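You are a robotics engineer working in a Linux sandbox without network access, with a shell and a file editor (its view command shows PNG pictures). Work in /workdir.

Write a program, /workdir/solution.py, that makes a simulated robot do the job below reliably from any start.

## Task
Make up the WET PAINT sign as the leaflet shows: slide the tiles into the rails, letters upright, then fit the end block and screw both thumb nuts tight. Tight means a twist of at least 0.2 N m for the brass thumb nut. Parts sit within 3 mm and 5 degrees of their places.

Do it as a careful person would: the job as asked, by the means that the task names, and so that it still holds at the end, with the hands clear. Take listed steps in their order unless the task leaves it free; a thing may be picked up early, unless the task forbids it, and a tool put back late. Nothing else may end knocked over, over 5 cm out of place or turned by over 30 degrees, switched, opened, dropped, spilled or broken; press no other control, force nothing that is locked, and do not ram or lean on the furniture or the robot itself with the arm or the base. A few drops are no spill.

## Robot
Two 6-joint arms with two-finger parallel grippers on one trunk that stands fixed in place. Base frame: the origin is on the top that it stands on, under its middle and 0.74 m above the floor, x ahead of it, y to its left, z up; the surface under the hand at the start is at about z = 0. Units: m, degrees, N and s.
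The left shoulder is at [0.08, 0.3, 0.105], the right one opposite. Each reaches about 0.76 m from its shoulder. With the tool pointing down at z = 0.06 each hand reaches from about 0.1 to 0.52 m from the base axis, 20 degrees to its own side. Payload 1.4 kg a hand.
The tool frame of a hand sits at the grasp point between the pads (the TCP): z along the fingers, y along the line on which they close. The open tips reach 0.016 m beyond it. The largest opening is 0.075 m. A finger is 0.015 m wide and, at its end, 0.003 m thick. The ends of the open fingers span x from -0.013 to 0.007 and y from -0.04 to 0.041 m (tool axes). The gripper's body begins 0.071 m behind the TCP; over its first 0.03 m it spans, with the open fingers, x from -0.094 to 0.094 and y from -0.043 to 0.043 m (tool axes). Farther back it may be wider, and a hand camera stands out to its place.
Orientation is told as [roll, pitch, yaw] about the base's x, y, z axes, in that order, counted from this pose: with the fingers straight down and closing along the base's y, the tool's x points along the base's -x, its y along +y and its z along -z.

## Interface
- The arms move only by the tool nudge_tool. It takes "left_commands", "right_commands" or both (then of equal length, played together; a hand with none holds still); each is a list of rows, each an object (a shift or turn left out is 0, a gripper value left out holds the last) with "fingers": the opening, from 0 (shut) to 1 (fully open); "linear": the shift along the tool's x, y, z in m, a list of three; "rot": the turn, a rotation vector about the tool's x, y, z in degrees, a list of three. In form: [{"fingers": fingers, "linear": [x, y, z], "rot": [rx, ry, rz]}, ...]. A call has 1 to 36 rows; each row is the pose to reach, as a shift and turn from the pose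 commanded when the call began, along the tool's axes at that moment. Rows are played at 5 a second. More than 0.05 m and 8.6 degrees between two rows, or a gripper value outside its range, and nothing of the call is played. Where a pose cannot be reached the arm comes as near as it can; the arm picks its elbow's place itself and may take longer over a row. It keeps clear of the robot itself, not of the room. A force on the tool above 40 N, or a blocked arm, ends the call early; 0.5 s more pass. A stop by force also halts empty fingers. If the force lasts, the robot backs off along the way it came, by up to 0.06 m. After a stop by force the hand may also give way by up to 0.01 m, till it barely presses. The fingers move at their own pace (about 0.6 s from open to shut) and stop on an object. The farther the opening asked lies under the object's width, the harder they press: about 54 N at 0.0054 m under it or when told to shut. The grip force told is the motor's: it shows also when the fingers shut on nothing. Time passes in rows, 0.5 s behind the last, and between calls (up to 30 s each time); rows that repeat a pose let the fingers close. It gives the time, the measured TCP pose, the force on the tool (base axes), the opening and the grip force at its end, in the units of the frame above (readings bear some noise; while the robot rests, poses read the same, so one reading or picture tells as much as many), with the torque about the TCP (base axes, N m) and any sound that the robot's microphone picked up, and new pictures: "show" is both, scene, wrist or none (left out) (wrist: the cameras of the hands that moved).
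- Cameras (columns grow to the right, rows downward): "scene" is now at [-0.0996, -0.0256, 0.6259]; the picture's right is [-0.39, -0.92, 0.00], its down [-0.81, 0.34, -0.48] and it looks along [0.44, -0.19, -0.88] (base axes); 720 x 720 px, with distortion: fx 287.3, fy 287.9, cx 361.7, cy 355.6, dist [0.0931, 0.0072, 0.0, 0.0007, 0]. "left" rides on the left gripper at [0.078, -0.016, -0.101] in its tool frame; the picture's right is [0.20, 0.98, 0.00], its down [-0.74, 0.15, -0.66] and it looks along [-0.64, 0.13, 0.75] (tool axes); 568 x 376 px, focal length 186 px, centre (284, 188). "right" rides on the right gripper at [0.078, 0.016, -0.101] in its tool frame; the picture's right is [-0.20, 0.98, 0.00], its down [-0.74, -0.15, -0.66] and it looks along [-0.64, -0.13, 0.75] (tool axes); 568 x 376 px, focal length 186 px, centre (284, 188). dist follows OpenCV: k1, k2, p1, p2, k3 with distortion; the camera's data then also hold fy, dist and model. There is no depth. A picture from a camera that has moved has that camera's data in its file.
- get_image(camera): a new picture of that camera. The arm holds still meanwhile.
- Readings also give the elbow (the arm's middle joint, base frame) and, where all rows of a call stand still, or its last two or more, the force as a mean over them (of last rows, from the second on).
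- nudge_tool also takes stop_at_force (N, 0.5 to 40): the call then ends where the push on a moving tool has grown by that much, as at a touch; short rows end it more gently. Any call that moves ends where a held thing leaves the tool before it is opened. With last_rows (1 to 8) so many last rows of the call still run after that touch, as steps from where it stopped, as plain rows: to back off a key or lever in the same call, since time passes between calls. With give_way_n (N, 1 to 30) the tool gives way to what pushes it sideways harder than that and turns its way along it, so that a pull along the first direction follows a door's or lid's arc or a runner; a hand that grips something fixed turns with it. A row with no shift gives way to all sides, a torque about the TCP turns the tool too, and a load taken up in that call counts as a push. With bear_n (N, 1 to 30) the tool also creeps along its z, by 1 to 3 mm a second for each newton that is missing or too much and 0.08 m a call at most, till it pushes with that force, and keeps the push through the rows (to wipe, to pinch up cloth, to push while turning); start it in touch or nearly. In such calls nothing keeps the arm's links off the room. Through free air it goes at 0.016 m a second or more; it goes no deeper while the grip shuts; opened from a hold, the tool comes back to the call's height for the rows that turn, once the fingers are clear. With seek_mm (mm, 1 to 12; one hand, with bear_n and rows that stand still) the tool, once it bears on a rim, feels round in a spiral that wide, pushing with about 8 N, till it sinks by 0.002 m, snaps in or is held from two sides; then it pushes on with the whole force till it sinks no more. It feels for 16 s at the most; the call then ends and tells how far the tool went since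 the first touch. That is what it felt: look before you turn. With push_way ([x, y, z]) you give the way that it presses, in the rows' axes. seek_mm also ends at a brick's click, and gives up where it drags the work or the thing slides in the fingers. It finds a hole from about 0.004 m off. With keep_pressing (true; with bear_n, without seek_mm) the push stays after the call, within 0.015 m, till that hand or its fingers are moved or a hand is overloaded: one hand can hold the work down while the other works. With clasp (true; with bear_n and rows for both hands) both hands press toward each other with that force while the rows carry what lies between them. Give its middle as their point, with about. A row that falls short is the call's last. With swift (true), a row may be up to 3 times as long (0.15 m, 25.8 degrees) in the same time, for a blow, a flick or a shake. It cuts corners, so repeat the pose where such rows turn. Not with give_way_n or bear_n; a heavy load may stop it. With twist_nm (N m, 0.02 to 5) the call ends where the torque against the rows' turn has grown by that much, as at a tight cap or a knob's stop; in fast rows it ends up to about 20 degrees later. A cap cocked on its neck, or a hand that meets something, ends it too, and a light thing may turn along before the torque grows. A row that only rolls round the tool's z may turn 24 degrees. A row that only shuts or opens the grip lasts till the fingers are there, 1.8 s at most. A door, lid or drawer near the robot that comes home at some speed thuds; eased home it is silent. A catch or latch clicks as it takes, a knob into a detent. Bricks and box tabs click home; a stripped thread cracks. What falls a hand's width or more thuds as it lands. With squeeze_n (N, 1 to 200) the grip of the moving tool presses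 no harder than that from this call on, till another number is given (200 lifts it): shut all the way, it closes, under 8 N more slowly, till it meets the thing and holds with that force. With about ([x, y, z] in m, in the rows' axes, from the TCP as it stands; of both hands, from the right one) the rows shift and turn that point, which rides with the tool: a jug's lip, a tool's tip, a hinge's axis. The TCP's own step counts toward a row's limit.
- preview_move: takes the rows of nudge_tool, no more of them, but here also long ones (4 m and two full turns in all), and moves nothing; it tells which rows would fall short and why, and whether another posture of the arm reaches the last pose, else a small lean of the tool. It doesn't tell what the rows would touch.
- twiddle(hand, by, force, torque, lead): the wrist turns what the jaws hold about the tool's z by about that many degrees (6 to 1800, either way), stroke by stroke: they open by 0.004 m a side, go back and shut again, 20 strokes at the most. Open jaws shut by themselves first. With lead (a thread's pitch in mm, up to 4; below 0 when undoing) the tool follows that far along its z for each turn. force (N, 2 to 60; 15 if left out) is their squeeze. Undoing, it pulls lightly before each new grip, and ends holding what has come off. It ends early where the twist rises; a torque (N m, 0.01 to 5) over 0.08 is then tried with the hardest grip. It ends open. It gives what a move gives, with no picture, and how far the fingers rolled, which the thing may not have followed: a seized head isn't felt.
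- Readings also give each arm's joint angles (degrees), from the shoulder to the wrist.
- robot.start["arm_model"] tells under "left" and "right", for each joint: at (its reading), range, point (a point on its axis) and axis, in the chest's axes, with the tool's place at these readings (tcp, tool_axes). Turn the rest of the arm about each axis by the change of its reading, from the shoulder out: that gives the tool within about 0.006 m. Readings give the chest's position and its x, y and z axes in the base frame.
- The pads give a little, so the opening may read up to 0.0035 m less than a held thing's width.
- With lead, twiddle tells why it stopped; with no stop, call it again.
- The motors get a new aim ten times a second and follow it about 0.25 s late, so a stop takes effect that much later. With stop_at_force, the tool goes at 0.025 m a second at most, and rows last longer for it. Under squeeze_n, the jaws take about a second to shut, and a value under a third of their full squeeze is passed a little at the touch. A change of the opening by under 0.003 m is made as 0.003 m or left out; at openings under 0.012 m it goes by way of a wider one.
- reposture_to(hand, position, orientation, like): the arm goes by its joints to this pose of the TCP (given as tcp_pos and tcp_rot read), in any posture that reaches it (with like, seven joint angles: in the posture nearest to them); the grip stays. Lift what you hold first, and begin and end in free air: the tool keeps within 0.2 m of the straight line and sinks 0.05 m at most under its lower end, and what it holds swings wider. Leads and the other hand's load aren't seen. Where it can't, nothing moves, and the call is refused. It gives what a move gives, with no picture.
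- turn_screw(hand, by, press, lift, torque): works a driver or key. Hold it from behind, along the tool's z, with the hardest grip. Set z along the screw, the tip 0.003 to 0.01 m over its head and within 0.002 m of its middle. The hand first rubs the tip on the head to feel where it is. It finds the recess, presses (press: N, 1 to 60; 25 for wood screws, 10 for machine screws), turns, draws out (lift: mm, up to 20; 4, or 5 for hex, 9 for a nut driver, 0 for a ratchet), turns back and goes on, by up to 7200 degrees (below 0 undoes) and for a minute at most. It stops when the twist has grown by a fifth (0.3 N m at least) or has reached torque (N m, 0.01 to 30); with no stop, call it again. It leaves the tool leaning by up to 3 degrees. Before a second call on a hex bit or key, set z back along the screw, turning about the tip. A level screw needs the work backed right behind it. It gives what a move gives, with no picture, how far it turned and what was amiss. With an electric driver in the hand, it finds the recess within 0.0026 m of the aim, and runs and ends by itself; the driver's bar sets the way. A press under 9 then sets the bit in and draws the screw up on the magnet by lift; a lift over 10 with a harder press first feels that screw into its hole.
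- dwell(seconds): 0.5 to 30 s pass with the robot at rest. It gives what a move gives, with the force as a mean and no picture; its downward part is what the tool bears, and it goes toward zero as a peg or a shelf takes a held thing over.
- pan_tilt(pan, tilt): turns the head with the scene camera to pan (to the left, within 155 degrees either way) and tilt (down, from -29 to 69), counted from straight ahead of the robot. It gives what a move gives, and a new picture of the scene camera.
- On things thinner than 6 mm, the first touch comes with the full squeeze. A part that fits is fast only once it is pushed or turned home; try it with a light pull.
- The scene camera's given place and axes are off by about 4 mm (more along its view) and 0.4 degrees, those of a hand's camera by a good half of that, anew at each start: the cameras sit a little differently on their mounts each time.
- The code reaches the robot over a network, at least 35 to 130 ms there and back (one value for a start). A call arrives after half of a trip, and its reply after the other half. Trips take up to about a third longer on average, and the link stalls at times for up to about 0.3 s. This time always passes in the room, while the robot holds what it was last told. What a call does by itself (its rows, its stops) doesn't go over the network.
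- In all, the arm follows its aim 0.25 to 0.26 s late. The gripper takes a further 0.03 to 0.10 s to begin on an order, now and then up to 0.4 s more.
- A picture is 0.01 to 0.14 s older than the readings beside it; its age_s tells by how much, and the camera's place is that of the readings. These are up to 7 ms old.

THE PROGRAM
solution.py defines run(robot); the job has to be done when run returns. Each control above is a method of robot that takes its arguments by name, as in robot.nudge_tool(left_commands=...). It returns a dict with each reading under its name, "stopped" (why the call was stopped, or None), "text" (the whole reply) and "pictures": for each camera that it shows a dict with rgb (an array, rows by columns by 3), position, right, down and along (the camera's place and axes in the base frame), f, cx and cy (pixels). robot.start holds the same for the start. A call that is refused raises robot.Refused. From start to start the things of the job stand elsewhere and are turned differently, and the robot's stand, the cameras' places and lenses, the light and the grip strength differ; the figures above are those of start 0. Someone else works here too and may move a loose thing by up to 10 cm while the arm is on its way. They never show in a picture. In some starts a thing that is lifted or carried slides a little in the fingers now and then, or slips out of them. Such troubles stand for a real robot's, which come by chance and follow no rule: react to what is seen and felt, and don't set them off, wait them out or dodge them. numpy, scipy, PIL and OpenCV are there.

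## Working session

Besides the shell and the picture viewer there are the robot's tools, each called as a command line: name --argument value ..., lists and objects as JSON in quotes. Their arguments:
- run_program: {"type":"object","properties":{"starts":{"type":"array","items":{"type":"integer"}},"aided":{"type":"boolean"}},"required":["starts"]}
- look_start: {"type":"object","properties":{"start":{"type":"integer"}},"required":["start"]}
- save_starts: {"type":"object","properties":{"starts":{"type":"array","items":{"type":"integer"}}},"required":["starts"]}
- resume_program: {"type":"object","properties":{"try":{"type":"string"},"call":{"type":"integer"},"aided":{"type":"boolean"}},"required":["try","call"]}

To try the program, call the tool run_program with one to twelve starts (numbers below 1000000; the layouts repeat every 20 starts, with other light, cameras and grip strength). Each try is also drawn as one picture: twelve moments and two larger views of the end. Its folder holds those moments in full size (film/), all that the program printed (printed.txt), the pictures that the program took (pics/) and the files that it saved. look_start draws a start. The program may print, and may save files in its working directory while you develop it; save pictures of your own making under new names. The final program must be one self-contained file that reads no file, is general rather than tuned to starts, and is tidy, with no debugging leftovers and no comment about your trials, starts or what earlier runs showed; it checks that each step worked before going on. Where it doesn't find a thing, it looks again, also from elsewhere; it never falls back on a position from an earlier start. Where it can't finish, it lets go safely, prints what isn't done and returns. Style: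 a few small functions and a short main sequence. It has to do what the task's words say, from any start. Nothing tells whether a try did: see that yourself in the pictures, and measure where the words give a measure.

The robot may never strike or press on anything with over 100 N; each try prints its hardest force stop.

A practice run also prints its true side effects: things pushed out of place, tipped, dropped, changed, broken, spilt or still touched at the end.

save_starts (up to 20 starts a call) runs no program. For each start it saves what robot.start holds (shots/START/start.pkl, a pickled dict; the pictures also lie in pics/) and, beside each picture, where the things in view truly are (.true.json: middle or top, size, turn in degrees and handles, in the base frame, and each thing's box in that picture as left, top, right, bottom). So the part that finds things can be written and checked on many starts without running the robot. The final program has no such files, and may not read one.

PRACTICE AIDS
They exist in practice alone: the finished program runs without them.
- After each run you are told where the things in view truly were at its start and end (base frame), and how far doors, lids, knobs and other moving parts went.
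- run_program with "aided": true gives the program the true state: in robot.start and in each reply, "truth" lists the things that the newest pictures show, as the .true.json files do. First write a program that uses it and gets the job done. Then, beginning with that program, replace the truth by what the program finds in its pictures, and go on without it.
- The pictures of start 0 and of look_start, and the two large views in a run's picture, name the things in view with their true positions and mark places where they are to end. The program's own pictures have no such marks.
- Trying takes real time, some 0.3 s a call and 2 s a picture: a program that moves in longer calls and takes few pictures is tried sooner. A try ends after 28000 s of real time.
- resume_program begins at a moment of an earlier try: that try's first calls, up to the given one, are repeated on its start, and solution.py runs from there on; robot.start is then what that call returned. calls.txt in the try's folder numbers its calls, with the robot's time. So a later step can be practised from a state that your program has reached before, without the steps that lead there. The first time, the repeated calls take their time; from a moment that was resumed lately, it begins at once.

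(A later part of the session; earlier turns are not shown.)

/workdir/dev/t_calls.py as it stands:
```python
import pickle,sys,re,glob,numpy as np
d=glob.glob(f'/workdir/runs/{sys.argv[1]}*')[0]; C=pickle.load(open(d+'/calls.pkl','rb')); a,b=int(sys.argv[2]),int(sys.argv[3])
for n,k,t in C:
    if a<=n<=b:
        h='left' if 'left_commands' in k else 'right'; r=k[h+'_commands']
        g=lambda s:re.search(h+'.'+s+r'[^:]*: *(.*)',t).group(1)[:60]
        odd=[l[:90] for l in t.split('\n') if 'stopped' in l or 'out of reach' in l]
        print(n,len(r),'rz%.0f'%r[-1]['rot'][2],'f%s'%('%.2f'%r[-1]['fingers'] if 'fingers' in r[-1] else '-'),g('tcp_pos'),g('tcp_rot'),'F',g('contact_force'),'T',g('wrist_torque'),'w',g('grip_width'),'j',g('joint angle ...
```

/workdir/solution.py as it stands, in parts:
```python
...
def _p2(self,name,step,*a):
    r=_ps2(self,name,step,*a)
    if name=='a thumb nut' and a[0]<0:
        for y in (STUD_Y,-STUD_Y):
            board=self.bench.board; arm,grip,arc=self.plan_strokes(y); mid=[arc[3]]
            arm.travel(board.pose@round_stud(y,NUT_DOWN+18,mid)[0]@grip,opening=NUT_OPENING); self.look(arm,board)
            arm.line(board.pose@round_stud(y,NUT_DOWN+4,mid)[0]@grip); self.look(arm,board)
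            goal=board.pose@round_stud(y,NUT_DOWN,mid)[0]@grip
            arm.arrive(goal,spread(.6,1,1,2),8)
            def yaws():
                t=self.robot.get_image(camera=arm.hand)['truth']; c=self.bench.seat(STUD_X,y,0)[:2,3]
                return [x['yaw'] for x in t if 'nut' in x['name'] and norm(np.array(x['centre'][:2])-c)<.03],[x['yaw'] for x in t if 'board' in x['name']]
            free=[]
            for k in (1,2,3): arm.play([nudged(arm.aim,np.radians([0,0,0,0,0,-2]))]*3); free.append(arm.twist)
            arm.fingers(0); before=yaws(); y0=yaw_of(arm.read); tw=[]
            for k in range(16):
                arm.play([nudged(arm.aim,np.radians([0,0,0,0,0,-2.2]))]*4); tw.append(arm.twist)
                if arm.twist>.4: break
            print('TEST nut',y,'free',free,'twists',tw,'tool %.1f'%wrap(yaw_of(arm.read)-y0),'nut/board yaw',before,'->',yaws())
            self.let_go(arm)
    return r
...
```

run_program --starts '[904,924,944,964,927,947,901,913]' --aided true

```text
start 904: the program ran to its end; ended at 1981 s after 1094 calls; force stops 0; side effects: none; picture: runs/089_start904/film.png
truly, at the start (base frame, m): railed sign board middle [0.393, -0.105, 0.019], turned 87.0 degrees; diamond tile middle [0.418, 0.169, 0.011], turned -85.0 degrees; letter w tile middle [0.438, -0.38, 0.011], turned -89.0 degrees; letter e tile middle [0.325, 0.252, 0.011], turned -85.0 degrees; letter t tile middle [0.247, 0.155, 0.011], turned -85.0 degrees; diamond tile middle [0.354, -0.457, 0.011], turned -89.0 degrees; letter p tile middle [0.239, 0.244, 0.011], turned -85.0 degrees; letter a tile middle [0.44, -0.455, 0.011], turned -89.0 degrees; letter i tile middle [0.411, 0.259, 0.011], turned -85.0 degrees; letter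 n tile middle [0.333, 0.162, 0.011], turned -85.0 degrees; letter t tile middle [0.352, -0.382, 0.011], turned -89.0 degrees; end block middle [0.386, -0.533, 0.01], turned -89.0 degrees; brass thumb nut middle [0.247, -0.275, 0.007], turned -129.0 degrees; tile tray middle [0.329, 0.207, 0.007], turned -85.0 degrees; end block tray middle [0.354, -0.46, 0.007], turned -89.0 degrees; wet paint sign leaflet middle [0.623, -0.082, 0.133], turned -90.0 degrees
truly, at the end (base frame, m): railed sign board middle [0.393, -0.106, 0.019], turned 87.0 degrees; diamond tile middle [0.352, -0.192, 0.021], turned 87.0 degrees; letter w tile middle [0.355, -0.148, 0.021], turned 87.0 degrees; letter e tile middle [0.358, -0.105, 0.021], turned 87.0 degrees; letter t tile middle [0.36, -0.061, 0.021], turned 87.0 degrees; diamond tile middle [0.362, -0.017, 0.021], turned 87.0 degrees; letter p tile middle [0.424, -0.196, 0.021], turned 87.0 degrees; letter a tile middle [0.427, -0.152, 0.021], turned 87.0 degrees; letter i tile middle [0.429, -0.108, 0.021], turned 87.0 degrees; letter n tile middle [0.432, -0.065, 0.021], turned 87.0 degrees; letter t tile middle [0.434, -0.021, 0.021], turned 87.0 degrees; end block middle [0.401, 0.03, 0.02], turned -93.0 degrees; brass thumb nut middle [0.328, 0.035, 0.033], turned 169.0 degrees; brass thumb nut middle [0.476, 0.026, 0.033], turned -88.0 degrees; orange t-shirt middle [0.297, -0.74, 0.035], its own corners (two of the hem, then the upper outer ends) [[0.216, -0.735, 0.002], [0.292, -0.717, 0.001], [0.313, -0.838, 0.001], [0.236, -0.667, 0.003]], the middle of its top edge [0.389, -0.793, 0.002], 17% lying open; end block tray middle [0.354, -0.46, 0.007], turned -89.0 degrees

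start 924: the program ran to its end; ended at 2122 s after 1198 calls; force stops 0; side effects: none; picture: runs/089_start924/film.png
truly, at the start (base frame, m): railed sign board middle [0.393, -0.105, 0.019], turned 87.0 degrees; diamond tile middle [0.418, 0.169, 0.011], turned -85.0 degrees; letter w tile middle [0.438, -0.38, 0.011], turned -89.0 degrees; letter e tile middle [0.325, 0.252, 0.011], turned -85.0 degrees; letter t tile middle [0.247, 0.155, 0.011], turned -85.0 degrees; diamond tile middle [0.354, -0.457, 0.011], turned -89.0 degrees; letter p tile middle [0.239, 0.244, 0.011], turned -85.0 degrees; letter a tile middle [0.44, -0.455, 0.011], turned -89.0 degrees; letter i tile middle [0.411, 0.259, 0.011], turned -85.0 degrees; letter n tile middle [0.333, 0.162, 0.011], turned -85.0 degrees; letter t tile middle [0.352, -0.382, 0.011], turned -89.0 degrees; end block middle [0.386, -0.533, 0.01], turned -89.0 degrees; brass thumb nut middle [0.247, -0.275, 0.007], turned -129.0 degrees; tile tray middle [0.329, 0.207, 0.007], turned -85.0 degrees; end block tray middle [0.354, -0.46, 0.007], turned -89.0 degrees; wet paint sign leaflet middle [0.623, -0.082, 0.133], turned -90.0 degrees
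truly, at the end (base frame, m): railed sign board middle [0.394, -0.105, 0.019], turned 87.0 degrees; diamond tile middle [0.353, -0.192, 0.021], turned 87.0 degrees; letter w tile middle [0.355, -0.148, 0.021], turned 87.0 degrees; letter e tile middle [0.358, -0.104, 0.021], turned 87.0 degrees; letter t tile middle [0.36, -0.06, 0.021], turned 87.0 degrees; diamond tile middle [0.363, -0.016, 0.021], turned -93.0 degrees; letter p tile middle [0.424, -0.195, 0.021], turned 87.0 degrees; letter a tile middle [0.427, -0.152, 0.021], turned 87.0 degrees; letter i tile middle [0.43, -0.108, 0.021], turned 87.0 degrees; letter n tile middle [0.432, -0.064, 0.021], turned 87.0 degrees; letter t tile middle [0.434, -0.02, 0.021], turned 87.0 degrees; end block middle [0.401, 0.031, 0.02], turned -93.0 degrees; brass thumb nut middle [0.328, 0.036, 0.033], turned -164.0 degrees; brass thumb nut middle [0.476, 0.027, 0.033], turned 143.0 degrees; orange t-shirt middle [0.297, -0.74, 0.035], its own corners (two of the hem, then the upper outer ends) [[0.216, -0.735, 0.002], [0.292, -0.717, 0.001], [0.313, -0.838, 0.001], [0.236, -0.667, 0.003]], the middle of its top edge [0.389, -0.793, 0.002], 17% lying open; end block tray middle [0.354, -0.46, 0.007], turned -89.0 degrees

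start 944: the program ran to its end; ended at 1987 s after 1125 calls; force stops 0; side effects: none; picture: runs/089_start944/film.png
truly, at the start (base frame, m): railed sign board middle [0.393, -0.105, 0.019], turned 87.0 degrees; diamond tile middle [0.418, 0.169, 0.011], turned -85.0 degrees; letter w tile middle [0.438, -0.38, 0.011], turned -89.0 degrees; letter e tile middle [0.325, 0.252, 0.011], turned -85.0 degrees; letter t tile middle [0.247, 0.155, 0.011], turned -85.0 degrees; diamond tile middle [0.354, -0.457, 0.011], turned -89.0 degrees; letter p tile middle [0.239, 0.244, 0.011], turned -85.0 degrees; letter a tile middle [0.44, -0.455, 0.011], turned -89.0 degrees; letter i tile middle [0.411, 0.259, 0.011], turned -85.0 degrees; letter n tile middle [0.333, 0.162, 0.011], turned -85.0 degrees; letter t tile middle [0.352, -0.382, 0.011], turned -89.0 degrees; end block middle [0.386, -0.533, 0.01], turned -89.0 degrees; brass thumb nut middle [0.247, -0.275, 0.007], turned -129.0 degrees; tile tray middle [0.329, 0.207, 0.007], turned -85.0 degrees; end block tray middle [0.354, -0.46, 0.007], turned -89.0 degrees; wet paint sign leaflet middle [0.623, -0.082, 0.133], turned -90.0 degrees
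truly, at the end (base frame, m): railed sign board middle [0.394, -0.106, 0.019], turned 86.0 degrees; diamond tile middle [0.353, -0.192, 0.021], turned 86.0 degrees; letter w tile middle [0.356, -0.148, 0.021], turned 86.0 degrees; letter e tile middle [0.358, -0.104, 0.021], turned 86.0 degrees; letter t tile middle [0.361, -0.06, 0.021], turned 86.0 degrees; diamond tile middle [0.364, -0.016, 0.021], turned 86.0 degrees; letter p tile middle [0.424, -0.197, 0.021], turned 86.0 degrees; letter a tile middle [0.427, -0.153, 0.021], turned 86.0 degrees; letter i tile middle [0.43, -0.109, 0.021], turned 86.0 degrees; letter n tile middle [0.433, -0.065, 0.021], turned 86.0 degrees; letter t tile middle [0.435, -0.021, 0.021], turned 86.0 degrees; end block middle [0.402, 0.03, 0.02], turned -94.0 degrees; brass thumb nut middle [0.329, 0.035, 0.033], turned -164.0 degrees; brass thumb nut middle [0.477, 0.025, 0.033], turned -94.0 degrees; orange t-shirt middle [0.297, -0.74, 0.035], its own corners (two of the hem, then the upper outer ends) [[0.216, -0.735, 0.002], [0.292, -0.717, 0.001], [0.313, -0.838, 0.001], [0.236, -0.667, 0.003]], the middle of its top edge [0.389, -0.793, 0.002], 17% lying open; end block tray middle [0.354, -0.46, 0.007], turned -89.0 degrees

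start 964: the program ran to its end; ended at 2064 s after 1169 calls; force stops 0; side effects: none; picture: runs/089_start964/film.png
truly, at the start (base frame, m): railed sign board middle [0.393, -0.105, 0.019], turned 87.0 degrees; diamond tile middle [0.418, 0.169, 0.011], turned -85.0 degrees; letter w tile middle [0.438, -0.38, 0.011], turned -89.0 degrees; letter e tile middle [0.325, 0.252, 0.011], turned -85.0 degrees; letter t tile middle [0.247, 0.155, 0.011], turned -85.0 degrees; diamond tile middle [0.354, -0.457, 0.011], turned -89.0 degrees; letter p tile middle [0.239, 0.244, 0.011], turned -85.0 degrees; letter a tile middle [0.44, -0.455, 0.011], turned -89.0 degrees; letter i tile middle [0.411, 0.259, 0.011], turned -85.0 degrees; letter n tile middle [0.333, 0.162, 0.011], turned -85.0 degrees; letter t tile middle [0.352, -0.382, 0.011], turned -89.0 degrees; end block middle [0.386, -0.533, 0.01], turned -89.0 degrees; brass thumb nut middle [0.247, -0.275, 0.007], turned -129.0 degrees; tile tray middle [0.329, 0.207, 0.007], turned -85.0 degrees; end block tray middle [0.354, -0.46, 0.007], turned -89.0 degrees; wet paint sign leaflet middle [0.623, -0.082, 0.133], turned -90.0 degrees
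truly, at the end (base frame, m): railed sign board middle [0.393, -0.106, 0.019], turned 86.0 degrees; diamond tile middle [0.352, -0.192, 0.021], turned 87.0 degrees; letter w tile middle [0.355, -0.148, 0.021], turned 87.0 degrees; letter e tile middle [0.358, -0.104, 0.021], turned 87.0 degrees; letter t tile middle [0.36, -0.06, 0.021], turned 87.0 degrees; diamond tile middle [0.362, -0.016, 0.021], turned -93.0 degrees; letter p tile middle [0.424, -0.196, 0.021], turned 87.0 degrees; letter a tile middle [0.426, -0.152, 0.021], turned 87.0 degrees; letter i tile middle [0.429, -0.108, 0.021], turned 87.0 degrees; letter n tile middle [0.432, -0.064, 0.021], turned 87.0 degrees; letter t tile middle [0.434, -0.02, 0.021], turned 87.0 degrees; end block middle [0.402, 0.03, 0.02], turned -93.0 degrees; brass thumb nut middle [0.328, 0.035, 0.033], turned -167.0 degrees; brass thumb nut middle [0.476, 0.026, 0.033], turned -119.0 degrees; orange t-shirt middle [0.297, -0.74, 0.035], its own corners (two of the hem, then the upper outer ends) [[0.216, -0.735, 0.002], [0.292, -0.717, 0.001], [0.313, -0.838, 0.001], [0.236, -0.667, 0.003]], the middle of its top edge [0.389, -0.793, 0.002], 17% lying open; end block tray middle [0.354, -0.46, 0.007], turned -89.0 degrees

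start 927: the program ran to its end; ended at 1761 s after 1072 calls; force stops 0; side effects: none; picture: runs/089_start927/film.png
truly, at the start (base frame, m): railed sign board middle [0.253, -0.006, 0.019], turned -161.0 degrees; diamond tile middle [0.35, 0.264, 0.011], turned -94.0 degrees; letter w tile middle [0.378, -0.375, 0.011], turned -95.0 degrees; letter e tile middle [0.27, 0.359, 0.011], turned -94.0 degrees; letter t tile middle [0.179, 0.275, 0.011], turned -94.0 degrees; diamond tile middle [0.286, -0.442, 0.011], turned -95.0 degrees; letter p tile middle [0.184, 0.365, 0.011], turned -94.0 degrees; letter a tile middle [0.371, -0.449, 0.011], turned -95.0 degrees; letter i tile middle [0.356, 0.354, 0.011], turned -94.0 degrees; letter n tile middle [0.264, 0.27, 0.011], turned -94.0 degrees; letter t tile middle [0.293, -0.367, 0.011], turned -95.0 degrees; end block middle [0.309, -0.521, 0.01], turned -95.0 degrees; brass thumb nut middle [0.206, -0.232, 0.007], turned -95.0 degrees; tile tray middle [0.267, 0.314, 0.007], turned -94.0 degrees; wet paint sign leaflet middle [0.554, -0.183, 0.133], turned -91.0 degrees; end block tray middle [0.286, -0.445, 0.007], turned -95.0 degrees
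truly, at the end (base frame, m): railed sign board middle [0.253, -0.004, 0.019], turned -162.0 degrees; diamond tile middle [0.348, -0.011, 0.021], turned -162.0 degrees; letter w tile middle [0.306, -0.025, 0.021], turned -162.0 degrees; letter e tile middle [0.264, -0.038, 0.021], turned -162.0 degrees; letter t tile middle [0.222, -0.052, 0.021], turned -162.0 degrees; diamond tile middle [0.181, -0.065, 0.021], turned -162.0 degrees; letter p tile middle [0.327, 0.057, 0.021], turned -162.0 degrees; letter a tile middle [0.285, 0.043, 0.021], turned -162.0 degrees; letter i tile middle [0.243, 0.03, 0.021], turned -162.0 degrees; letter n tile middle [0.201, 0.017, 0.021], turned -162.0 degrees; letter t tile middle [0.159, 0.004, 0.021], turned -162.0 degrees; end block middle [0.123, -0.045, 0.02], turned 18.0 degrees; brass thumb nut middle [0.1, 0.025, 0.033], turned -17.0 degrees; brass thumb nut middle [0.145, -0.116, 0.033], turned -110.0 degrees; orange t-shirt middle [0.247, -0.69, 0.035], its own corners (two of the hem, then the upper outer ends) [[0.166, -0.685, 0.002], [0.242, -0.667, 0.001], [0.263, -0.788, 0.001], [0.186, -0.617, 0.003]], the middle of its top edge [0.339, -0.743, 0.002], 17% lying open; end block tray middle [0.286, -0.445, 0.007], turned -95.0 degrees

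start 947: the program ran to its end; ended at 1722 s after 1009 calls; force stops 0; side effects: none; picture: runs/089_start947/film.png
truly, at the start (base frame, m): railed sign board middle [0.253, -0.006, 0.019], turned -161.0 degrees; diamond tile middle [0.35, 0.264, 0.011], turned -94.0 degrees; letter w tile middle [0.378, -0.375, 0.011], turned -95.0 degrees; letter e tile middle [0.27, 0.359, 0.011], turned -94.0 degrees; letter t tile middle [0.179, 0.275, 0.011], turned -94.0 degrees; diamond tile middle [0.286, -0.442, 0.011], turned -95.0 degrees; letter p tile middle [0.184, 0.365, 0.011], turned -94.0 degrees; letter a tile middle [0.371, -0.449, 0.011], turned -95.0 degrees; letter i tile middle [0.356, 0.354, 0.011], turned -94.0 degrees; letter n tile middle [0.264, 0.27, 0.011], turned -94.0 degrees; letter t tile middle [0.293, -0.367, 0.011], turned -95.0 degrees; end block middle [0.309, -0.521, 0.01], turned -95.0 degrees; brass thumb nut middle [0.206, -0.232, 0.007], turned -95.0 degrees; tile tray middle [0.267, 0.314, 0.007], turned -94.0 degrees; wet paint sign leaflet middle [0.554, -0.183, 0.133], turned -91.0 degrees; end block tray middle [0.286, -0.445, 0.007], turned -95.0 degrees
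truly, at the end (base frame, m): railed sign board middle [0.253, -0.005, 0.019], turned -162.0 degrees; diamond tile middle [0.349, -0.012, 0.021], turned -162.0 degrees; letter w tile middle [0.307, -0.026, 0.021], turned -162.0 degrees; letter e tile middle [0.265, -0.039, 0.021], turned -162.0 degrees; letter t tile middle [0.223, -0.053, 0.021], turned -162.0 degrees; diamond tile middle [0.181, -0.067, 0.021], turned -162.0 degrees; letter p tile middle [0.326, 0.057, 0.021], turned -162.0 degrees; letter a tile middle [0.285, 0.043, 0.021], turned -162.0 degrees; letter i tile middle [0.243, 0.029, 0.021], turned -162.0 degrees; letter n tile middle [0.201, 0.015, 0.021], turned -162.0 degrees; letter t tile middle [0.159, 0.001, 0.021], turned -162.0 degrees; end block middle [0.123, -0.047, 0.02], turned 18.0 degrees; brass thumb nut middle [0.1, 0.023, 0.033], turned -88.0 degrees; brass thumb nut middle [0.146, -0.118, 0.033], turned -106.0 degrees; orange t-shirt middle [0.247, -0.69, 0.035], its own corners (two of the hem, then the upper outer ends) [[0.166, -0.685, 0.002], [0.242, -0.667, 0.001], [0.263, -0.788, 0.001], [0.186, -0.617, 0.003]], the middle of its top edge [0.339, -0.743, 0.002], 17% lying open; end block tray middle [0.286, -0.445, 0.007], turned -95.0 degrees

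start 901: the program ran to its end; ended at 1713 s after 949 calls; force stops 0; side effects: none; picture: runs/089_start901/film.png
truly, at the start (base frame, m): railed sign board middle [0.308, -0.21, 0.019], turned 116.0 degrees; diamond tile middle [0.452, 0.074, 0.011], turned -91.0 degrees; letter w tile middle [0.451, -0.458, 0.011], turned -90.0 degrees; letter e tile middle [0.368, 0.166, 0.011], turned -91.0 degrees; letter t tile middle [0.28, 0.077, 0.011], turned -91.0 degrees; diamond tile middle [0.365, -0.534, 0.011], turned -90.0 degrees; letter p tile middle [0.282, 0.167, 0.011], turned -91.0 degrees; letter a tile middle [0.451, -0.533, 0.011], turned -90.0 degrees; letter i tile middle [0.454, 0.164, 0.011], turned -91.0 degrees; letter n tile middle [0.366, 0.076, 0.011], turned -91.0 degrees; letter t tile middle [0.365, -0.459, 0.011], turned -90.0 degrees; end block middle [0.395, -0.611, 0.01], turned -90.0 degrees; brass thumb nut middle [0.299, -0.514, 0.011], turned -6.0 degrees; brass thumb nut middle [0.123, -0.431, 0.007], turned 46.0 degrees; end block tray middle [0.365, -0.537, 0.007], turned -90.0 degrees; tile tray middle [0.367, 0.121, 0.007], turned -91.0 degrees
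truly, at the end (base frame, m): railed sign board middle [0.309, -0.209, 0.019], turned 116.0 degrees; diamond tile middle [0.315, -0.304, 0.021], turned 116.0 degrees; letter w tile middle [0.296, -0.265, 0.021], turned 116.0 degrees; letter e tile middle [0.277, -0.225, 0.021], turned 116.0 degrees; letter t tile middle [0.257, -0.186, 0.021], turned 116.0 degrees; diamond tile middle [0.239, -0.146, 0.021], turned 116.0 degrees; letter p tile middle [0.38, -0.273, 0.021], turned 116.0 degrees; letter a tile middle [0.361, -0.234, 0.021], turned 116.0 degrees; letter i tile middle [0.341, -0.194, 0.021], turned 116.0 degrees; letter n tile middle [0.322, -0.154, 0.021], turned 116.0 degrees; letter t tile middle [0.303, -0.115, 0.021], turned 116.0 degrees; end block middle [0.25, -0.086, 0.02], turned -64.0 degrees; brass thumb nut middle [0.183, -0.118, 0.033], turned -73.0 degrees; brass thumb nut middle [0.316, -0.054, 0.033], turned -52.0 degrees; end block tray middle [0.365, -0.537, 0.007], turned -90.0 degrees; orange t-shirt middle [0.297, -0.84, 0.035], its own corners (two of the hem, then the upper outer ends) [[0.216, -0.835, 0.002], [0.292, -0.817, 0.001], [0.313, -0.938, 0.001], [0.236, -0.767, 0.003]], the middle of its top edge [0.389, -0.893, 0.002], 17% lying open

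start 913: the program ran to its end; ended at 1601 s after 879 calls; force stops 0; side effects: none; picture: runs/089_start913/film.png
truly, at the start (base frame, m): railed sign board middle [0.352, -0.094, 0.019], turned -88.0 degrees; diamond tile middle [0.452, 0.188, 0.011], turned -92.0 degrees; letter w tile middle [0.449, -0.359, 0.011], turned -98.0 degrees; letter e tile middle [0.369, 0.281, 0.011], turned -92.0 degrees; letter t tile middle [0.28, 0.194, 0.011], turned -92.0 degrees; diamond tile middle [0.353, -0.421, 0.011], turned -98.0 degrees; letter p tile middle [0.283, 0.284, 0.011], turned -92.0 degrees; letter a tile middle [0.439, -0.433, 0.011], turned -98.0 degrees; letter i tile middle [0.455, 0.278, 0.011], turned -92.0 degrees; letter n tile middle [0.366, 0.191, 0.011], turned -92.0 degrees; letter t tile middle [0.364, -0.347, 0.011], turned -98.0 degrees; end block middle [0.372, -0.502, 0.01], turned -98.0 degrees; brass thumb nut middle [0.191, -0.237, 0.007], turned 44.0 degrees; brass thumb nut middle [0.264, -0.411, 0.011], turned 82.0 degrees; tile tray middle [0.368, 0.236, 0.007], turned -92.0 degrees; end block tray middle [0.353, -0.424, 0.007], turned -98.0 degrees
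truly, at the end (base frame, m): railed sign board middle [0.353, -0.093, 0.019], turned -88.0 degrees; diamond tile middle [0.392, -0.179, 0.021], turned -88.0 degrees; letter w tile middle [0.387, -0.047, 0.021], turned -88.0 degrees; letter e tile middle [0.389, -0.091, 0.021], turned -88.0 degrees; letter t tile middle [0.321, -0.182, 0.021], turned -88.0 degrees; diamond tile middle [0.385, -0.003, 0.021], turned -88.0 degrees; letter p tile middle [0.313, -0.006, 0.021], turned -88.0 degrees; letter a tile middle [0.315, -0.05, 0.021], turned -88.0 degrees; letter i tile middle [0.317, -0.094, 0.021], turned -88.0 degrees; letter n tile middle [0.319, -0.138, 0.021], turned -88.0 degrees; letter t tile middle [0.391, -0.135, 0.021], turned -88.0 degrees; end block middle [0.359, -0.23, 0.02], turned -88.0 degrees; brass thumb nut middle [0.433, -0.227, 0.033], turned 103.0 degrees; brass thumb nut middle [0.285, -0.233, 0.033], turned 142.0 degrees; orange t-shirt middle [0.297, -0.74, 0.035], its own corners (two of the hem, then the upper outer ends) [[0.216, -0.735, 0.002], [0.292, -0.717, 0.001], [0.313, -0.838, 0.001], [0.236, -0.667, 0.003]], the middle of its top edge [0.389, -0.793, 0.002], 17% lying open; end block tray middle [0.353, -0.424, 0.007], turned -98.0 degrees
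```

```bash
cd /workdir && cp tmp/final_v10.py solution.py && for d in runs/089_*; do echo $d; grep -h "TEST\|wring\|^ strokes\|^tile\|^a thumb\|^the end\|^pushing\|Not done\|!! sound" $d/out.txt | sed 's/free \[[^]]*\] //; s/nut\/board yaw//' | cut -c1-220; done
```

```text
runs/089_start901
tile 3 of *WET*: the E has been moved
 strokes right lean 0 [  30. -168.]
  wring 0.46/0.09
  wring 0.46/0.09
 strokes right lean 0 [  30. -168.]
  wring 0.43/0.09
  wring 0.46/0.09
 strokes right lean 0 [  30. -168.]
TEST nut 74.1 twists [0.29, 0.38, 0.49] tool -2.7  ([-72.0], [116.0]) -> ([-73.0], [116.0])
 strokes right lean 0 [  30. -168.]
TEST nut -74.1 twists [0.1, 0.08, 0.15, 0.26, 0.37, 0.46] tool -9.6  ([-51.0], [116.0]) -> ([-52.0], [116.0])
runs/089_start904
tile 5 of PAINT: the T is not where it was
 strokes left lean 0 [315. 117.]
  wring 0.50/0.06
  wring 0.45/0.06
 strokes left lean 16 [300. 180.]
  wring 0.44/0.08
  wring 0.45/0.08
 strokes left lean 0 [330. 132.]
TEST nut 74.1 twists [0.23, 0.41] tool -1.1  ([169.0], [86.0]) -> ([169.0], [86.0])
 strokes left lean 16 [300. 180.]
TEST nut -74.1 twists [0.13, 0.25, 0.31, 0.39, 0.5] tool -7.8  ([-87.0], [87.0]) -> ([-88.0], [87.0])
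runs/089_start913
 strokes right lean 0 [195.  -3.]
  wring 0.43/0.09
  wring 0.47/0.09
 strokes right lean 0 [195.  -3.]
  wring 0.50/0.09
  wring 0.45/0.09
 strokes right lean 0 [195.  -3.]
TEST nut 74.1 twists [0.22, 0.36, 0.4, 0.37, 0.34, 0.3, 0.24, 0.13, 0.07, 0.15, 0.14, 0.26, 0.35, 0.44] tool -27.2  ([105.0], [-88.0]) -> ([103.0], [-88.0])
 strokes right lean 0 [195.  -3.]
TEST nut -74.1 twists [0.23, 0.3, 0.26, 0.16, 0.09, 0.1, 0.17, 0.27, 0.35, 0.43] tool -18.7  ([143.0], [-88.0]) -> ([142.0], [-88.0])
runs/089_start924
tile 5 of *WET*: the * is not where it was
tile 4 of PAINT: a part slipped out of the left hand
 strokes left lean 0 [330. 132.]
  wring 0.33/0.09
  wring 0.36/0.09
a thumb nut: a part slipped out of the right hand
 strokes left lean 24 [300. 180.]
  wring 0.44/0.08
  wring 0.44/0.08
 strokes left lean 0 [330. 132.]
TEST nut 74.1 twists [0.16, 0.28, 0.42] tool -3.5  ([-163.0], [87.0]) -> ([-164.0], [86.0])
 strokes left lean 16 [300. 180.]
TEST nut -74.1 twists [0.2, 0.19, 0.17, 0.09, 0.12, 0.23, 0.29, 0.41] tool -15.2  ([143.0], [87.0]) -> ([143.0], [87.0])
runs/089_start927
the end block: a part slipped out of the right hand
 strokes right lean 8 [315. 117.]
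  wring 0.48/0.10
  wring 0.47/0.10
 strokes right lean 0 [300. 140.]
  wring 0.48/0.10
  wring 0.35/0.10
 strokes right lean 8 [315. 117.]
TEST nut 74.1 twists [0.18, 0.29, 0.22, 0.23, 0.19, 0.2, 0.26, 0.41] tool -14.4  ([-109.0], [-162.0]) -> ([-110.0], [-162.0])
 strokes left lean 16 [135. -25.]
TEST nut -74.1 twists [0.22, 0.42] tool -1.2  ([-16.0], [-162.0]) -> ([-17.0], [-162.0])
runs/089_start944
 strokes left lean 0 [330. 132.]
  wring 0.44/0.08
  wring 0.42/0.08
 strokes left lean 24 [300. 180.]
  wring 0.46/0.08
  wring 0.50/0.08
 strokes left lean 0 [330. 132.]
TEST nut 74.1 twists [0.26, 0.37, 0.44] tool -2.8  ([-161.0], [86.0]) -> ([-164.0], [86.0])
 strokes left lean 24 [300. 180.]
TEST nut -74.1 twists [0.13, 0.23, 0.21, 0.27, 0.27, 0.39, 0.56] tool -12.0  ([-93.0], [86.0]) -> ([-94.0], [86.0])
runs/089_start947
 strokes right lean 8 [315. 117.]
  wring 0.43/0.09
  wring 0.47/0.09
 strokes right lean 0 [285. 125.]
  wring 0.44/0.07
  wring 0.43/0.07
 strokes right lean 8 [315. 117.]
TEST nut 74.1 twists [0.05, 0.07, 0.1, 0.21, 0.29, 0.38, 0.43] tool -11.5  ([-105.0], [-162.0]) -> ([-106.0], [-162.0])
 strokes right lean 0 [300. 140.]
TEST nut -74.1 twists [0.24, 0.24, 0.24, 0.13, 0.1, 0.12, 0.24, 0.28, 0.41] tool -16.6  ([-87.0], [-162.0]) -> ([-88.0], [-162.0])
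runs/089_start964
tile 5 of *WET*: the * is not where it was
tile 4 of PAINT: the N is not where it was
 strokes left lean 0 [315. 117.]
  wring 0.43/0.06
  wring 0.40/0.06
 strokes left lean 24 [300. 180.]
  wring 0.41/0.07
  wring 0.50/0.07
 strokes left lean 0 [330. 132.]
TEST nut 74.1 twists [0.18, 0.25, 0.33, 0.44] tool -5.4  ([-166.0], [86.0]) -> ([-167.0], [86.0])
 strokes left lean 24 [300. 180.]
TEST nut -74.1 twists [0.09, 0.09, 0.08, 0.05, 0.25, 0.19, 0.07, 0.15, 0.11, 0.12, 0.12, 0.17, 0.16, 0.13, 0.11, 0.15] tool -34.3  ([-88.0], [86.0]) -> ([-119.0], [86.0])
```

```bash
cd /workdir && tail -22 runs/089_start964/out.txt | cut -c1-200; python3 dev/t_calls.py 089_start964 1050 1169 | cut -c1-190
```

```text
 L148 c1060 l [-0.   0.2 -0.  -0.  -0.   0. ] >board:0.88 @[135.7 -74.1  26.8   0.1]
   stroke twist 0.08
 L149 c1067 l [-0.2 -0.6 -0.1  0.1 -0.  -0.1] >board:0.88 @[135.7 -74.1  26.4   0.1]
   stroke twist 0.09
 L150 c1075 l [ 0.1  0.2 -0.  -0.1  0.   0. ] >board:0.90 @[135.9 -74.1  26.2   0.1]
   stroke twist -0.06
  wring 0.41/0.07
 L151 c1089 l [ 0.2  0.1 -0.1 -0.   0.   0. ] >board:0.90 @[135.7 -74.1  26.    0.1]
   stroke twist -0.06
  wring 0.50/0.07
 L152 c1101 l [-0.5 -1.  -0.2  0.   0.  -0.2] >nut:0.97 @[135.8 -73.7  26.2   0.2]
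 strokes left lean 0 [330. 132.]
 L153 c1105 l [ 0.1  0.7 -0.4  0.  -0.4 -0.1] >board:0.99
 L154 c1107 l [ 1.1  1.   0.7 -0.1 -0.   0.2] >board:1.00
   settle left [ 0.6 -1.6  1.4 -0.2 -0.4 -0.2] 8
TEST nut 74.1 free [0.02, 0.01, 0.04] twists [0.18, 0.25, 0.33, 0.44] tool -5.4 nut/board yaw ([-166.0], [86.0]) -> ([-167.0], [86.0])
 strokes left lean 24 [300. 180.]
 L155 c1133 l [-1.3 -1.4  0.  -0.1  0.3 -0.2] >board:0.96
 L156 c1135 l [ 0.1 -0.3 -0.2  0.  -0.   0. ] >board:0.94
TEST nut -74.1 free [0.02, -0.02, 0.06] twists [0.09, 0.09, 0.08, 0.05, 0.25, 0.19, 0.07, 0.15, 0.11, 0.12, 0.12, 0.17, 0.16, 0.13, 0.11, 0.15] tool -34.3 nut/board yaw ([-88.0], [86.0]) -> ([-119.0],
The sign is made up.
END t=2064 calls 1169 real 1273
1050 24 rz110 f- [0.4762, 0.0305, 0.0522] [0.5, -24.0, -92.1] F [6.8, -5.2, 0.1] T [0.17, 0.16, 0.1] w 0.0252 j  -59.5]
1051 1 rz-0 f0.56 [0.4756, 0.0297, 0.0516] [0.4, -24.0, -92.0] F [-1.0, -0.6, 0.1] T [-0.03, -0.02, -0.02] w 0.0422 j  -59.4]
1052 25 rz-110 f- [0.4717, 0.0194, 0.0536] [-2.1, -24.8, 28.3] F [-4.8, 4.4, -1.4] T [-0.09, 0.02, -0.08] w 0.0422 j  62.5]
1054 1 rz0 f- [0.4726, 0.0189, 0.0533] [-2.1, -24.7, 28.3] F [3.8, -2.7, 0.8] T [0.05, 0.02, -0.04] w 0.0422 j  62.5]
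1055 1 rz0 f- [0.4704, 0.0194, 0.05] [-1.6, -24.5, 28.1] F [7.5, -5.8, 2.0] T [0.07, 0.05, -0.04] w 0.0422 j  62.5]
1056 1 rz-0 f0.00 [0.4703, 0.0196, 0.0487] [-1.4, -24.4, 28.0] F [-1.4, 1.7, -0.6] T [-0.08, 0.0, -0.03] w 0.0252 j  62.5]
1057 24 rz110 f- [0.4759, 0.0309, 0.0474] [0.3, -23.6, -92.3] F [-5.3, 3.3, 0.5] T [-0.11, -0.24, 0.02] w 0.0252 j  -59.9]
1058 1 rz0 f0.56 [0.4757, 0.0305, 0.0476] [0.3, -23.6, -92.4] F [-0.2, -0.2, -0.3] T [-0.01, 0.01, 0.0] w 0.0422 j  -59.8]
1059 25 rz-110 f- [0.4718, 0.0177, 0.0515] [-2.0, -24.7, 28.0] F [-8.0, 7.9, -3.3] T [-0.09, -0.05, -0.05] w 0.0422 j  62.3]
1061 1 rz0 f- [0.4722, 0.0178, 0.0524] [-2.1, -24.7, 28.0] F [-2.4, 2.3, -0.6] T [-0.02, 0.01, -0.01] w 0.0422 j  62.3]
1062 1 rz-0 f- [0.4706, 0.0174, 0.0502] [-1.7, -24.6, 28.2] F [-2.4, 2.9, -0.3] T [-0.01, 0.01, -0.07] w 0.0422 j  62.8]
1063 1 rz0 f0.00 [0.4698, 0.0198, 0.0503] [-1.2, -24.5, 28.0] F [1.7, -0.6, 1.0] T [0.3, 0.24, 0.04] w 0.0252 j  62.7]
1064 24 rz110 f- [0.4759, 0.032, 0.049] [0.5, -23.8, -92.5] F [-8.4, 4.5, -3.3] T [-0.12, -0.14, 0.08] w 0.0252 j  -60.1]
1065 1 rz-0 f0.56 [0.4756, 0.0315, 0.0494] [0.6, -23.7, -92.5] F [-0.4, 0.3, -0.7] T [0.0, -0.01, 0.04] w 0.0422 j  -60.0]
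1066 25 rz-110 f- [0.4729, 0.0177, 0.0521] [-2.1, -24.5, 28.4] F [-8.7, 7.6, -3.1] T [0.01, -0.11, -0.06] w 0.0422 j  62.7]
1068 1 rz-0 f- [0.4728, 0.0175, 0.0525] [-2.1, -24.6, 28.3] F [-0.5, 1.0, 0.2] T [-0.02, 0.01, -0.01] w 0.0422 j  62.6]
1069 1 rz0 f- [0.4698, 0.0197, 0.0472] [-1.3, -24.2, 28.0] F [7.1, -5.2, 1.8] T [0.02, 0.04, -0.03] w 0.0422 j  62.6]
1070 1 rz-0 f- [0.4713, 0.0185, 0.0496] [-1.7, -24.5, 28.2] F [0.4, -1.6, -0.2] T [-0.01, 0.01, -0.02] w 0.0422 j  62.6]
1071 1 rz0 f0.00 [0.4707, 0.0197, 0.0488] [-1.2, -24.6, 28.0] F [-1.3, 1.6, -0.2] T [-0.01, 0.15, -0.03] w 0.0252 j  62.6]
1072 24 rz110 f- [0.4762, 0.0307, 0.0475] [0.5, -24.0, -92.3] F [-5.3, 2.9, -0.2] T [-0.08, -0.04, 0.09] w 0.0252 j  -59.8]
1073 1 rz0 f0.56 [0.476, 0.0302, 0.0477] [0.5, -24.0, -92.3] F [0.8, 0.6, 0.3] T [-0.02, -0.01, -0.03] w 0.0422 j  -59.7]
1074 25 rz-110 f- [0.4722, 0.0182, 0.0506] [-2.4, -24.5, 28.5] F [-7.5, 7.2, -2.0] T [-0.11, -0.06, -0.08] w 0.0422 j  62.6]
1076 1 rz0 f- [0.4721, 0.0184, 0.0515] [-2.2, -24.4, 28.4] F [-1.4, 1.8, -0.3] T [-0.04, 0.01, -0.04] w 0.0422 j  62.5]
1077 1 rz0 f- [0.4714, 0.0186, 0.0504] [-1.5, -24.7, 28.0] F [-1.6, 1.6, -0.8] T [-0.04, 0.01, 0.0] w 0.0422 j  62.5]
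1078 1 rz-0 f0.00 [0.4708, 0.0198, 0.0493] [-1.0, -25.0, 27.7] F [-4.0, 5.2, 0.3] T [0.12, 0.15, -0.01] w 0.0252 j  62.4]
1079 24 rz109 f- [0.4728, 0.0286, 0.0487] [0.2, -24.9, -54.9] F [-0.9, 1.2, 0.0] T [0.01, -0.25, -0.06] w 0.0252 j  -21.0] stopped in row 18 (left hand): the torque grew by the amount asked;
1080 4 rz3 f- [0.473, 0.0289, 0.0486] [0.1, -25.0, -56.2] F [-1.2, 0.4, 0.6] T [0.03, 0.16, 0.12] w 0.0252 j  -22.3]
1081 4 rz3 f- [0.4729, 0.0285, 0.0486] [0.2, -24.9, -58.8] F [-2.5, 1.4, -0.4] T [-0.1, -0.02, 0.22] w 0.0252 j  -24.8]
1082 4 rz3 f- [0.4728, 0.0284, 0.0485] [0.2, -25.0, -61.2] F [-1.1, 0.9, 0.1] T [-0.09, 0.18, 0.29] w 0.0252 j  -27.2]
1083 4 rz3 f- [0.4733, 0.029, 0.0485] [0.2, -25.1, -64.4] F [-2.2, 0.4, 0.3] T [-0.01, 0.21, 0.29] w 0.0252 j  -30.5]
1084 4 rz3 f- [0.4734, 0.0294, 0.0486] [0.1, -25.0, -67.0] F [-2.9, 0.6, 0.7] T [0.0, -0.11, 0.38] w 0.0252 j  -33.2]
1085 4 rz3 f- [0.4737, 0.0298, 0.0486] [-0.1, -24.9, -69.8] F [-1.4, 0.6, 0.6] T [0.0, 0.17, 0.37] w 0.0252 j  -36.2]
1086 4 rz3 f- [0.4739, 0.0298, 0.0486] [-0.2, -25.0, -72.5] F [-1.2, -0.6, -0.9] T [0.0, 0.26, 0.41] w 0.0252 j  -39.0]
1087 1 rz0 f0.56 [0.4733, 0.0288, 0.0497] [0.4, -24.9, -74.9] F [9.1, -3.6, 1.5] T [0.03, 0.14, -0.01] w 0.0422 j  -41.1]
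1088 24 rz-94 f- [0.4713, 0.0191, 0.0512] [-1.9, -24.7, 28.3] F [-6.1, 6.4, -1.9] T [-0.09, -0.02, -0.1] w 0.0422 j  62.7]
1090 1 rz0 f- [0.4715, 0.0179, 0.0512] [-2.0, -24.6, 28.3] F [-8.0, 7.7, -2.9] T [-0.1, -0.06, 0.0] w 0.0422 j  62.7]
1091 1 rz0 f- [0.4714, 0.0181, 0.051] [-2.0, -24.6, 28.3] F [1.0, -0.5, 1.1] T [0.03, 0.02, -0.04] w 0.0422 j  62.7]
1092 1 rz0 f0.00 [0.4706, 0.0199, 0.0507] [-1.4, -24.6, 28.0] F [0.2, 1.1, 0.4] T [-0.11, -0.05, -0.04] w 0.0255 j  62.6]
1093 24 rz110 f- [0.4717, 0.0218, 0.0503] [-1.0, -25.1, 22.5] F [-3.1, 2.3, -1.1] T [-0.08, -0.05, -0.06] w 0.0252 j  56.5] stopped in row 3 (left hand): the torque grew by the amount asked;
1094 4 rz3 f- [0.4718, 0.022, 0.0505] [-1.1, -25.2, 21.8] F [2.8, -3.4, 0.0] T [0.16, 0.11, 0.18] w 0.0252 j  55.7]
1095 4 rz3 f- [0.4718, 0.0222, 0.0504] [-1.6, -25.4, 20.0] F [2.9, -2.8, 0.6] T [-0.03, -0.05, 0.31] w 0.0252 j  53.5]
1096 4 rz3 f- [0.4717, 0.0222, 0.0503] [-1.6, -25.2, 17.6] F [1.6, -1.5, 1.1] T [-0.17, 0.05, 0.4] w 0.0252 j  51.0]
1097 4 rz3 f- [0.4718, 0.0222, 0.0503] [-1.5, -24.9, 15.0] F [0.2, -1.6, -0.6] T [-0.13, 0.01, 0.5] w 0.0252 j  48.3]
1098 1 rz0 f0.44 [0.4714, 0.0239, 0.0494] [-1.0, -25.0, 12.1] F [1.9, -1.3, 0.5] T [0.03, -0.02, 0.1] w 0.0333 j  45.3]
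1099 3 rz-1 f- [0.4719, 0.025, 0.0725] [-1.1, -24.9, 12.6] F [1.1, -0.1, -1.5] T [0.0, -0.04, 0.05] w 0.0333 j  45.7]
1102 1 rz0 f0.56 [0.4714, 0.0244, 0.0734] [-0.9, -25.0, 12.2] F [-0.9, 0.5, -1.4] T [-0.03, -0.04, 0.01] w 0.0422 j  45.4]
1104 22 rz4 f0.56 [0.3309, 0.032, 0.0681] [-1.0, -1.5, 8.2] F [3.6, -3.6, 1.4] T [0.1, 0.04, 0.02] w 0.0422 j  48.1]
1106 2 rz-0 f- [0.3292, 0.0308, 0.0547] [-0.7, -1.2, 8.0] F [-5.4, 5.3, -0.7] T [0.1, 0.08, -0.05] w 0.0422 j  48.2]
1108 1 rz0 f- [0.3279, 0.0304, 0.0498] [-0.3, -0.4, 8.0] F [-1.8, 1.7, -1.2] T [0.04, 0.02, -0.05] w 0.0422 j  48.3]
1109 1 rz0 f- [0.3295, 0.0286, 0.0495] [-0.9, -0.6, 8.1] F [0.1, -0.6, 0.6] T [0.04, 0.01, -0.03] w 0.0422 j  48.3]
1110 1 rz0 f- [0.3279, 0.03, 0.0468] [-0.6, -0.4, 8.1] F [-0.1, 0.2, 1.5] T [0.06, 0.03, -0.02] w 0.0422 j  48.3]
1111 1 rz0 f- [0.3269, 0.0303, 0.0468] [-0.4, -0.4, 7.8] F [-3.4, 2.7, -1.4] T [-0.09, -0.05, 0.03] w 0.0422 j  48.2]
1112 1 rz-0 f- [0.3289, 0.0302, 0.0479] [-0.6, -0.5, 8.1] F [-5.4, 5.0, -1.5] T [-0.07, -0.07, 0.0] w 0.0422 j  48.2]
1113 1 rz0 f- [0.3277, 0.0287, 0.0481] [-0.7, -0.4, 8.0] F [-4.9, 4.2, -1.4] T [0.03, -0.13, -0.07] w 0.0422 j  48.3]
1114 1 rz0 f- [0.3287, 0.0292, 0.0482] [-0.7, -0.5, 8.0] F [-1.5, 1.9, -0.4] T [-0.01, -0.03, 0.01] w 0.0422 j  48.3]
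1115 1 rz0 f- [0.3283, 0.0289, 0.0484] [-0.7, -0.6, 8.0] F [1.7, -1.6, 0.7] T [0.02, -0.01, 0.0] w 0.0422 j  48.3]
1116 1 rz0 f- [0.3275, 0.0312, 0.0465] [-0.3, -0.1, 8.2] F [-4.6, 4.5, -1.3] T [-0.06, -0.04, -0.05] w 0.0422 j  48.3]
1117 3 rz2 f- [0.3269, 0.0309, 0.0473] [-0.4, -0.3, 6.3] F [-1.6, 1.2, -0.2] T [-0.01, 0.02, 0.02] w 0.0422 j  46.7]
1118 3 rz2 f- [0.3277, 0.0312, 0.0471] [-0.4, -0.3, 4.2] F [0.6, -1.1, 0.1] T [0.0, -0.02, 0.01] w 0.0422 j  44.6]
1119 3 rz2 f- [0.3265, 0.0301, 0.0465] [-0.3, -0.2, 2.2] F [1.8, -0.8, 0.1] T [0.01, -0.03, 0.04] w 0.0422 j  43.0]
1120 1 rz0 f0.00 [0.3268, 0.0321, 0.0463] [0.1, -0.2, 1.9] F [0.9, 0.5, -1.0] T [0.01, 0.0, -0.04] w 0.0252 j  42.7]
1122 4 rz2 f- [0.3265, 0.0318, 0.0462] [0.0, -0.3, 1.5] F [0.0, 0.3, 0.3] T [0.14, 0.1, 0.18] w 0.0252 j  42.3]
1123 4 rz2 f- [0.3267, 0.032, 0.0462] [-0.1, -0.2, 0.0] F [-1.8, 0.2, -0.6] T [0.16, 0.0, 0.25] w 0.0252 j  40.9]
1124 4 rz2 f- [0.3267, 0.032, 0.0462] [-0.2, 0.1, -1.6] F [-2.3, 1.7, 0.1] T [0.19, 0.05, 0.33] w 0.0252 j  39.2]
1125 4 rz2 f- [0.3271, 0.0318, 0.0463] [0.0, 0.4, -3.5] F [-0.7, 0.0, -0.2] T [0.14, -0.02, 0.44] w 0.0252 j  37.5]
1127 1 rz0 f0.44 [0.3274, 0.0326, 0.0464] [-0.2, 0.2, -5.8] F [1.9, -0.9, 0.6] T [0.02, 0.05, 0.05] w 0.0333 j  35.2]
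1128 3 rz-1 f- [0.3281, 0.0335, 0.0673] [0.2, 0.7, -5.9] F [-4.8, 4.7, -2.4] T [-0.06, -0.12, -0.02] w 0.0333 j  35.0]
1130 1 rz-0 f0.56 [0.3284, 0.0332, 0.0696] [-0.1, 0.2, -5.9] F [1.6, -1.7, -0.4] T [-0.03, 0.0, -0.03] w 0.0422 j  35.0]
1132 7 rz-4 f0.56 [0.4677, 0.0198, 0.0714] [-1.4, -24.7, -1.8] F [-0.3, -0.2, 1.1] T [-0.03, 0.09, 0.01] w 0.0422 j  31.5]
1134 2 rz-0 f- [0.4703, 0.0212, 0.0574] [-1.3, -24.7, -1.9] F [-0.1, -1.2, 0.8] T [0.03, 0.08, 0.0] w 0.0422 j  31.2]
1136 1 rz-0 f- [0.4705, 0.0213, 0.0528] [-1.3, -24.7, -1.8] F [-1.6, 1.0, 1.0] T [0.01, 0.01, 0.0] w 0.0422 j  31.2]
1137 1 rz-0 f- [0.4708, 0.0236, 0.0485] [-1.1, -24.8, -1.6] F [1.9, -2.0, 1.0] T [0.05, 0.04, 0.0] w 0.0422 j  31.3]
1138 3 rz2 f- [0.4719, 0.0248, 0.0482] [-0.5, -25.0, -3.5] F [0.7, -1.6, 0.8] T [0.04, 0.01, 0.02] w 0.0422 j  29.5]
1139 3 rz2 f- [0.4721, 0.0249, 0.0463] [-0.6, -24.8, -5.2] F [1.9, -1.7, 0.8] T [0.04, 0.01, -0.02] w 0.0422 j  27.7]
1140 3 rz2 f- [0.4726, 0.0247, 0.0468] [-0.6, -25.1, -7.5] F [7.6, -4.6, 2.1] T [0.09, 0.03, 0.06] w 0.0422 j  25.4]
1141 1 rz-0 f0.00 [0.4726, 0.0244, 0.0463] [-0.6, -25.2, -7.4] F [2.8, -1.0, 0.4] T [0.3, 0.11, -0.02] w 0.0255 j  25.5]
1143 4 rz2 f- [0.4726, 0.0245, 0.0463] [-0.6, -25.2, -9.0] F [1.3, -1.8, 0.9] T [0.3, 0.12, 0.09] w 0.0255 j  24.0]
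1144 4 rz2 f- [0.4726, 0.0247, 0.0463] [-0.5, -25.2, -11.2] F [1.1, -1.6, 0.9] T [-0.1, -0.01, 0.09] w 0.0255 j  21.7]
1145 4 rz2 f- [0.4726, 0.0248, 0.0463] [-0.5, -25.3, -13.1] F [1.1, -0.8, 0.7] T [-0.2, 0.07, 0.08] w 0.0255 j  19.9]
1146 4 rz2 f- [0.4725, 0.0247, 0.0463] [-0.4, -25.2, -15.1] F [1.2, -1.0, -0.1] T [-0.18, -0.01, 0.05] w 0.0255 j  17.9]
1147 4 rz2 f- [0.4725, 0.0248, 0.0463] [-0.6, -25.0, -16.9] F [1.3, -1.1, -0.3] T [0.15, 0.12, 0.25] w 0.0255 j  16.1]
1148 4 rz2 f- [0.4724, 0.0246, 0.0462] [-0.6, -25.1, -19.2] F [0.7, -0.3, 1.0] T [-0.02, 0.04, 0.19] w 0.0252 j  13.9]
1149 4 rz2 f- [0.4726, 0.0249, 0.046] [-0.6, -25.1, -21.8] F [-0.4, 0.3, -0.2] T [-0.28, -0.02, 0.07] w 0.0252 j  11.3]
1150 4 rz2 f- [0.4724, 0.0247, 0.046] [-0.6, -25.1, -23.8] F [2.9, -2.9, 0.9] T [0.1, 0.19, 0.15] w 0.0252 j  9.4]
1151 4 rz2 f- [0.4725, 0.0249, 0.046] [-0.6, -25.1, -26.3] F [2.3, -2.4, 0.6] T [0.06, 0.03, 0.11] w 0.0252 j  7.0]
1152 4 rz2 f- [0.4724, 0.0248, 0.0459] [-0.5, -25.0, -28.4] F [0.3, -0.3, 1.2] T [-0.07, 0.02, 0.12] w 0.0252 j  5.0]
1153 4 rz2 f- [0.4725, 0.025, 0.0459] [-0.5, -25.0, -30.8] F [1.2, -1.4, -0.3] T [0.09, 0.01, 0.12] w 0.0252 j  2.7]
1154 4 rz2 f- [0.4727, 0.0253, 0.0459] [-0.4, -25.0, -32.5] F [1.0, -1.2, 0.4] T [-0.1, 0.04, 0.17] w 0.0252 j  1.0]
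1155 4 rz2 f- [0.4727, 0.0253, 0.0458] [-0.3, -25.1, -35.0] F [1.2, -1.1, 0.2] T [0.07, 0.17, 0.16] w 0.0252 j  -1.4]
1156 4 rz2 f- [0.4727, 0.0258, 0.046] [-0.3, -25.0, -37.1] F [1.5, -0.9, 0.1] T [0.08, 0.04, 0.13] w 0.0252 j  -3.5]
1157 4 rz2 f- [0.4727, 0.0258, 0.0461] [-0.3, -24.9, -39.7] F [1.1, -1.5, 0.9] T [0.05, 0.03, 0.11] w 0.0252 j  -6.0]
1158 4 rz2 f- [0.4729, 0.0262, 0.046] [-0.2, -25.0, -41.7] F [1.3, -0.2, -0.2] T [0.13, 0.23, 0.15] w 0.0252 j  -8.0]
1160 1 rz-0 f0.44 [0.4724, 0.0253, 0.0481] [-0.5, -24.9, -42.5] F [-1.2, 1.5, -0.6] T [0.03, -0.06, 0.09] w 0.0333 j  -8.7]
1161 3 rz-0 f- [0.4723, 0.0255, 0.0703] [-0.5, -24.5, -42.4] F [-2.7, 2.4, -1.2] T [-0.06, -0.07, 0.03] w 0.0333 j  -8.6]
1163 1 rz0 f0.55 [0.4718, 0.0256, 0.0696] [-0.5, -24.5, -42.4] F [0.9, -0.3, -0.4] T [-0.04, 0.0, 0.02] w 0.0411 j  -8.6]
1164 3 rz-0 f- [0.4718, 0.0264, 0.0921] [-0.5, -24.6, -42.3] F [-0.7, 0.9, -1.9] T [-0.04, -0.06, 0.04] w 0.0411 j  -8.6]
1166 36 rz-120 f- [0.1012, 0.4977, 0.1621] [1.3, -1.8, 79.6] F [2.1, 1.4, 1.4] T [-0.06, 0.01, -0.02] w 0.0411 j  2.0]
1167 7 rz-21 f- [0.0154, 0.5569, 0.1642] [1.3, -2.0, 101.1] F [1.8, -5.1, -4.6] T [0.1, -0.01, 0.01] w 0.0411 j  1.8]
1168 1 rz0 f1.00 [0.0154, 0.5573, 0.1641] [1.3, -2.2, 101.1] F [0.5, -1.9, -1.2] T [0.06, 0.01, -0.02] w 0.0751 j  1.8]
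```

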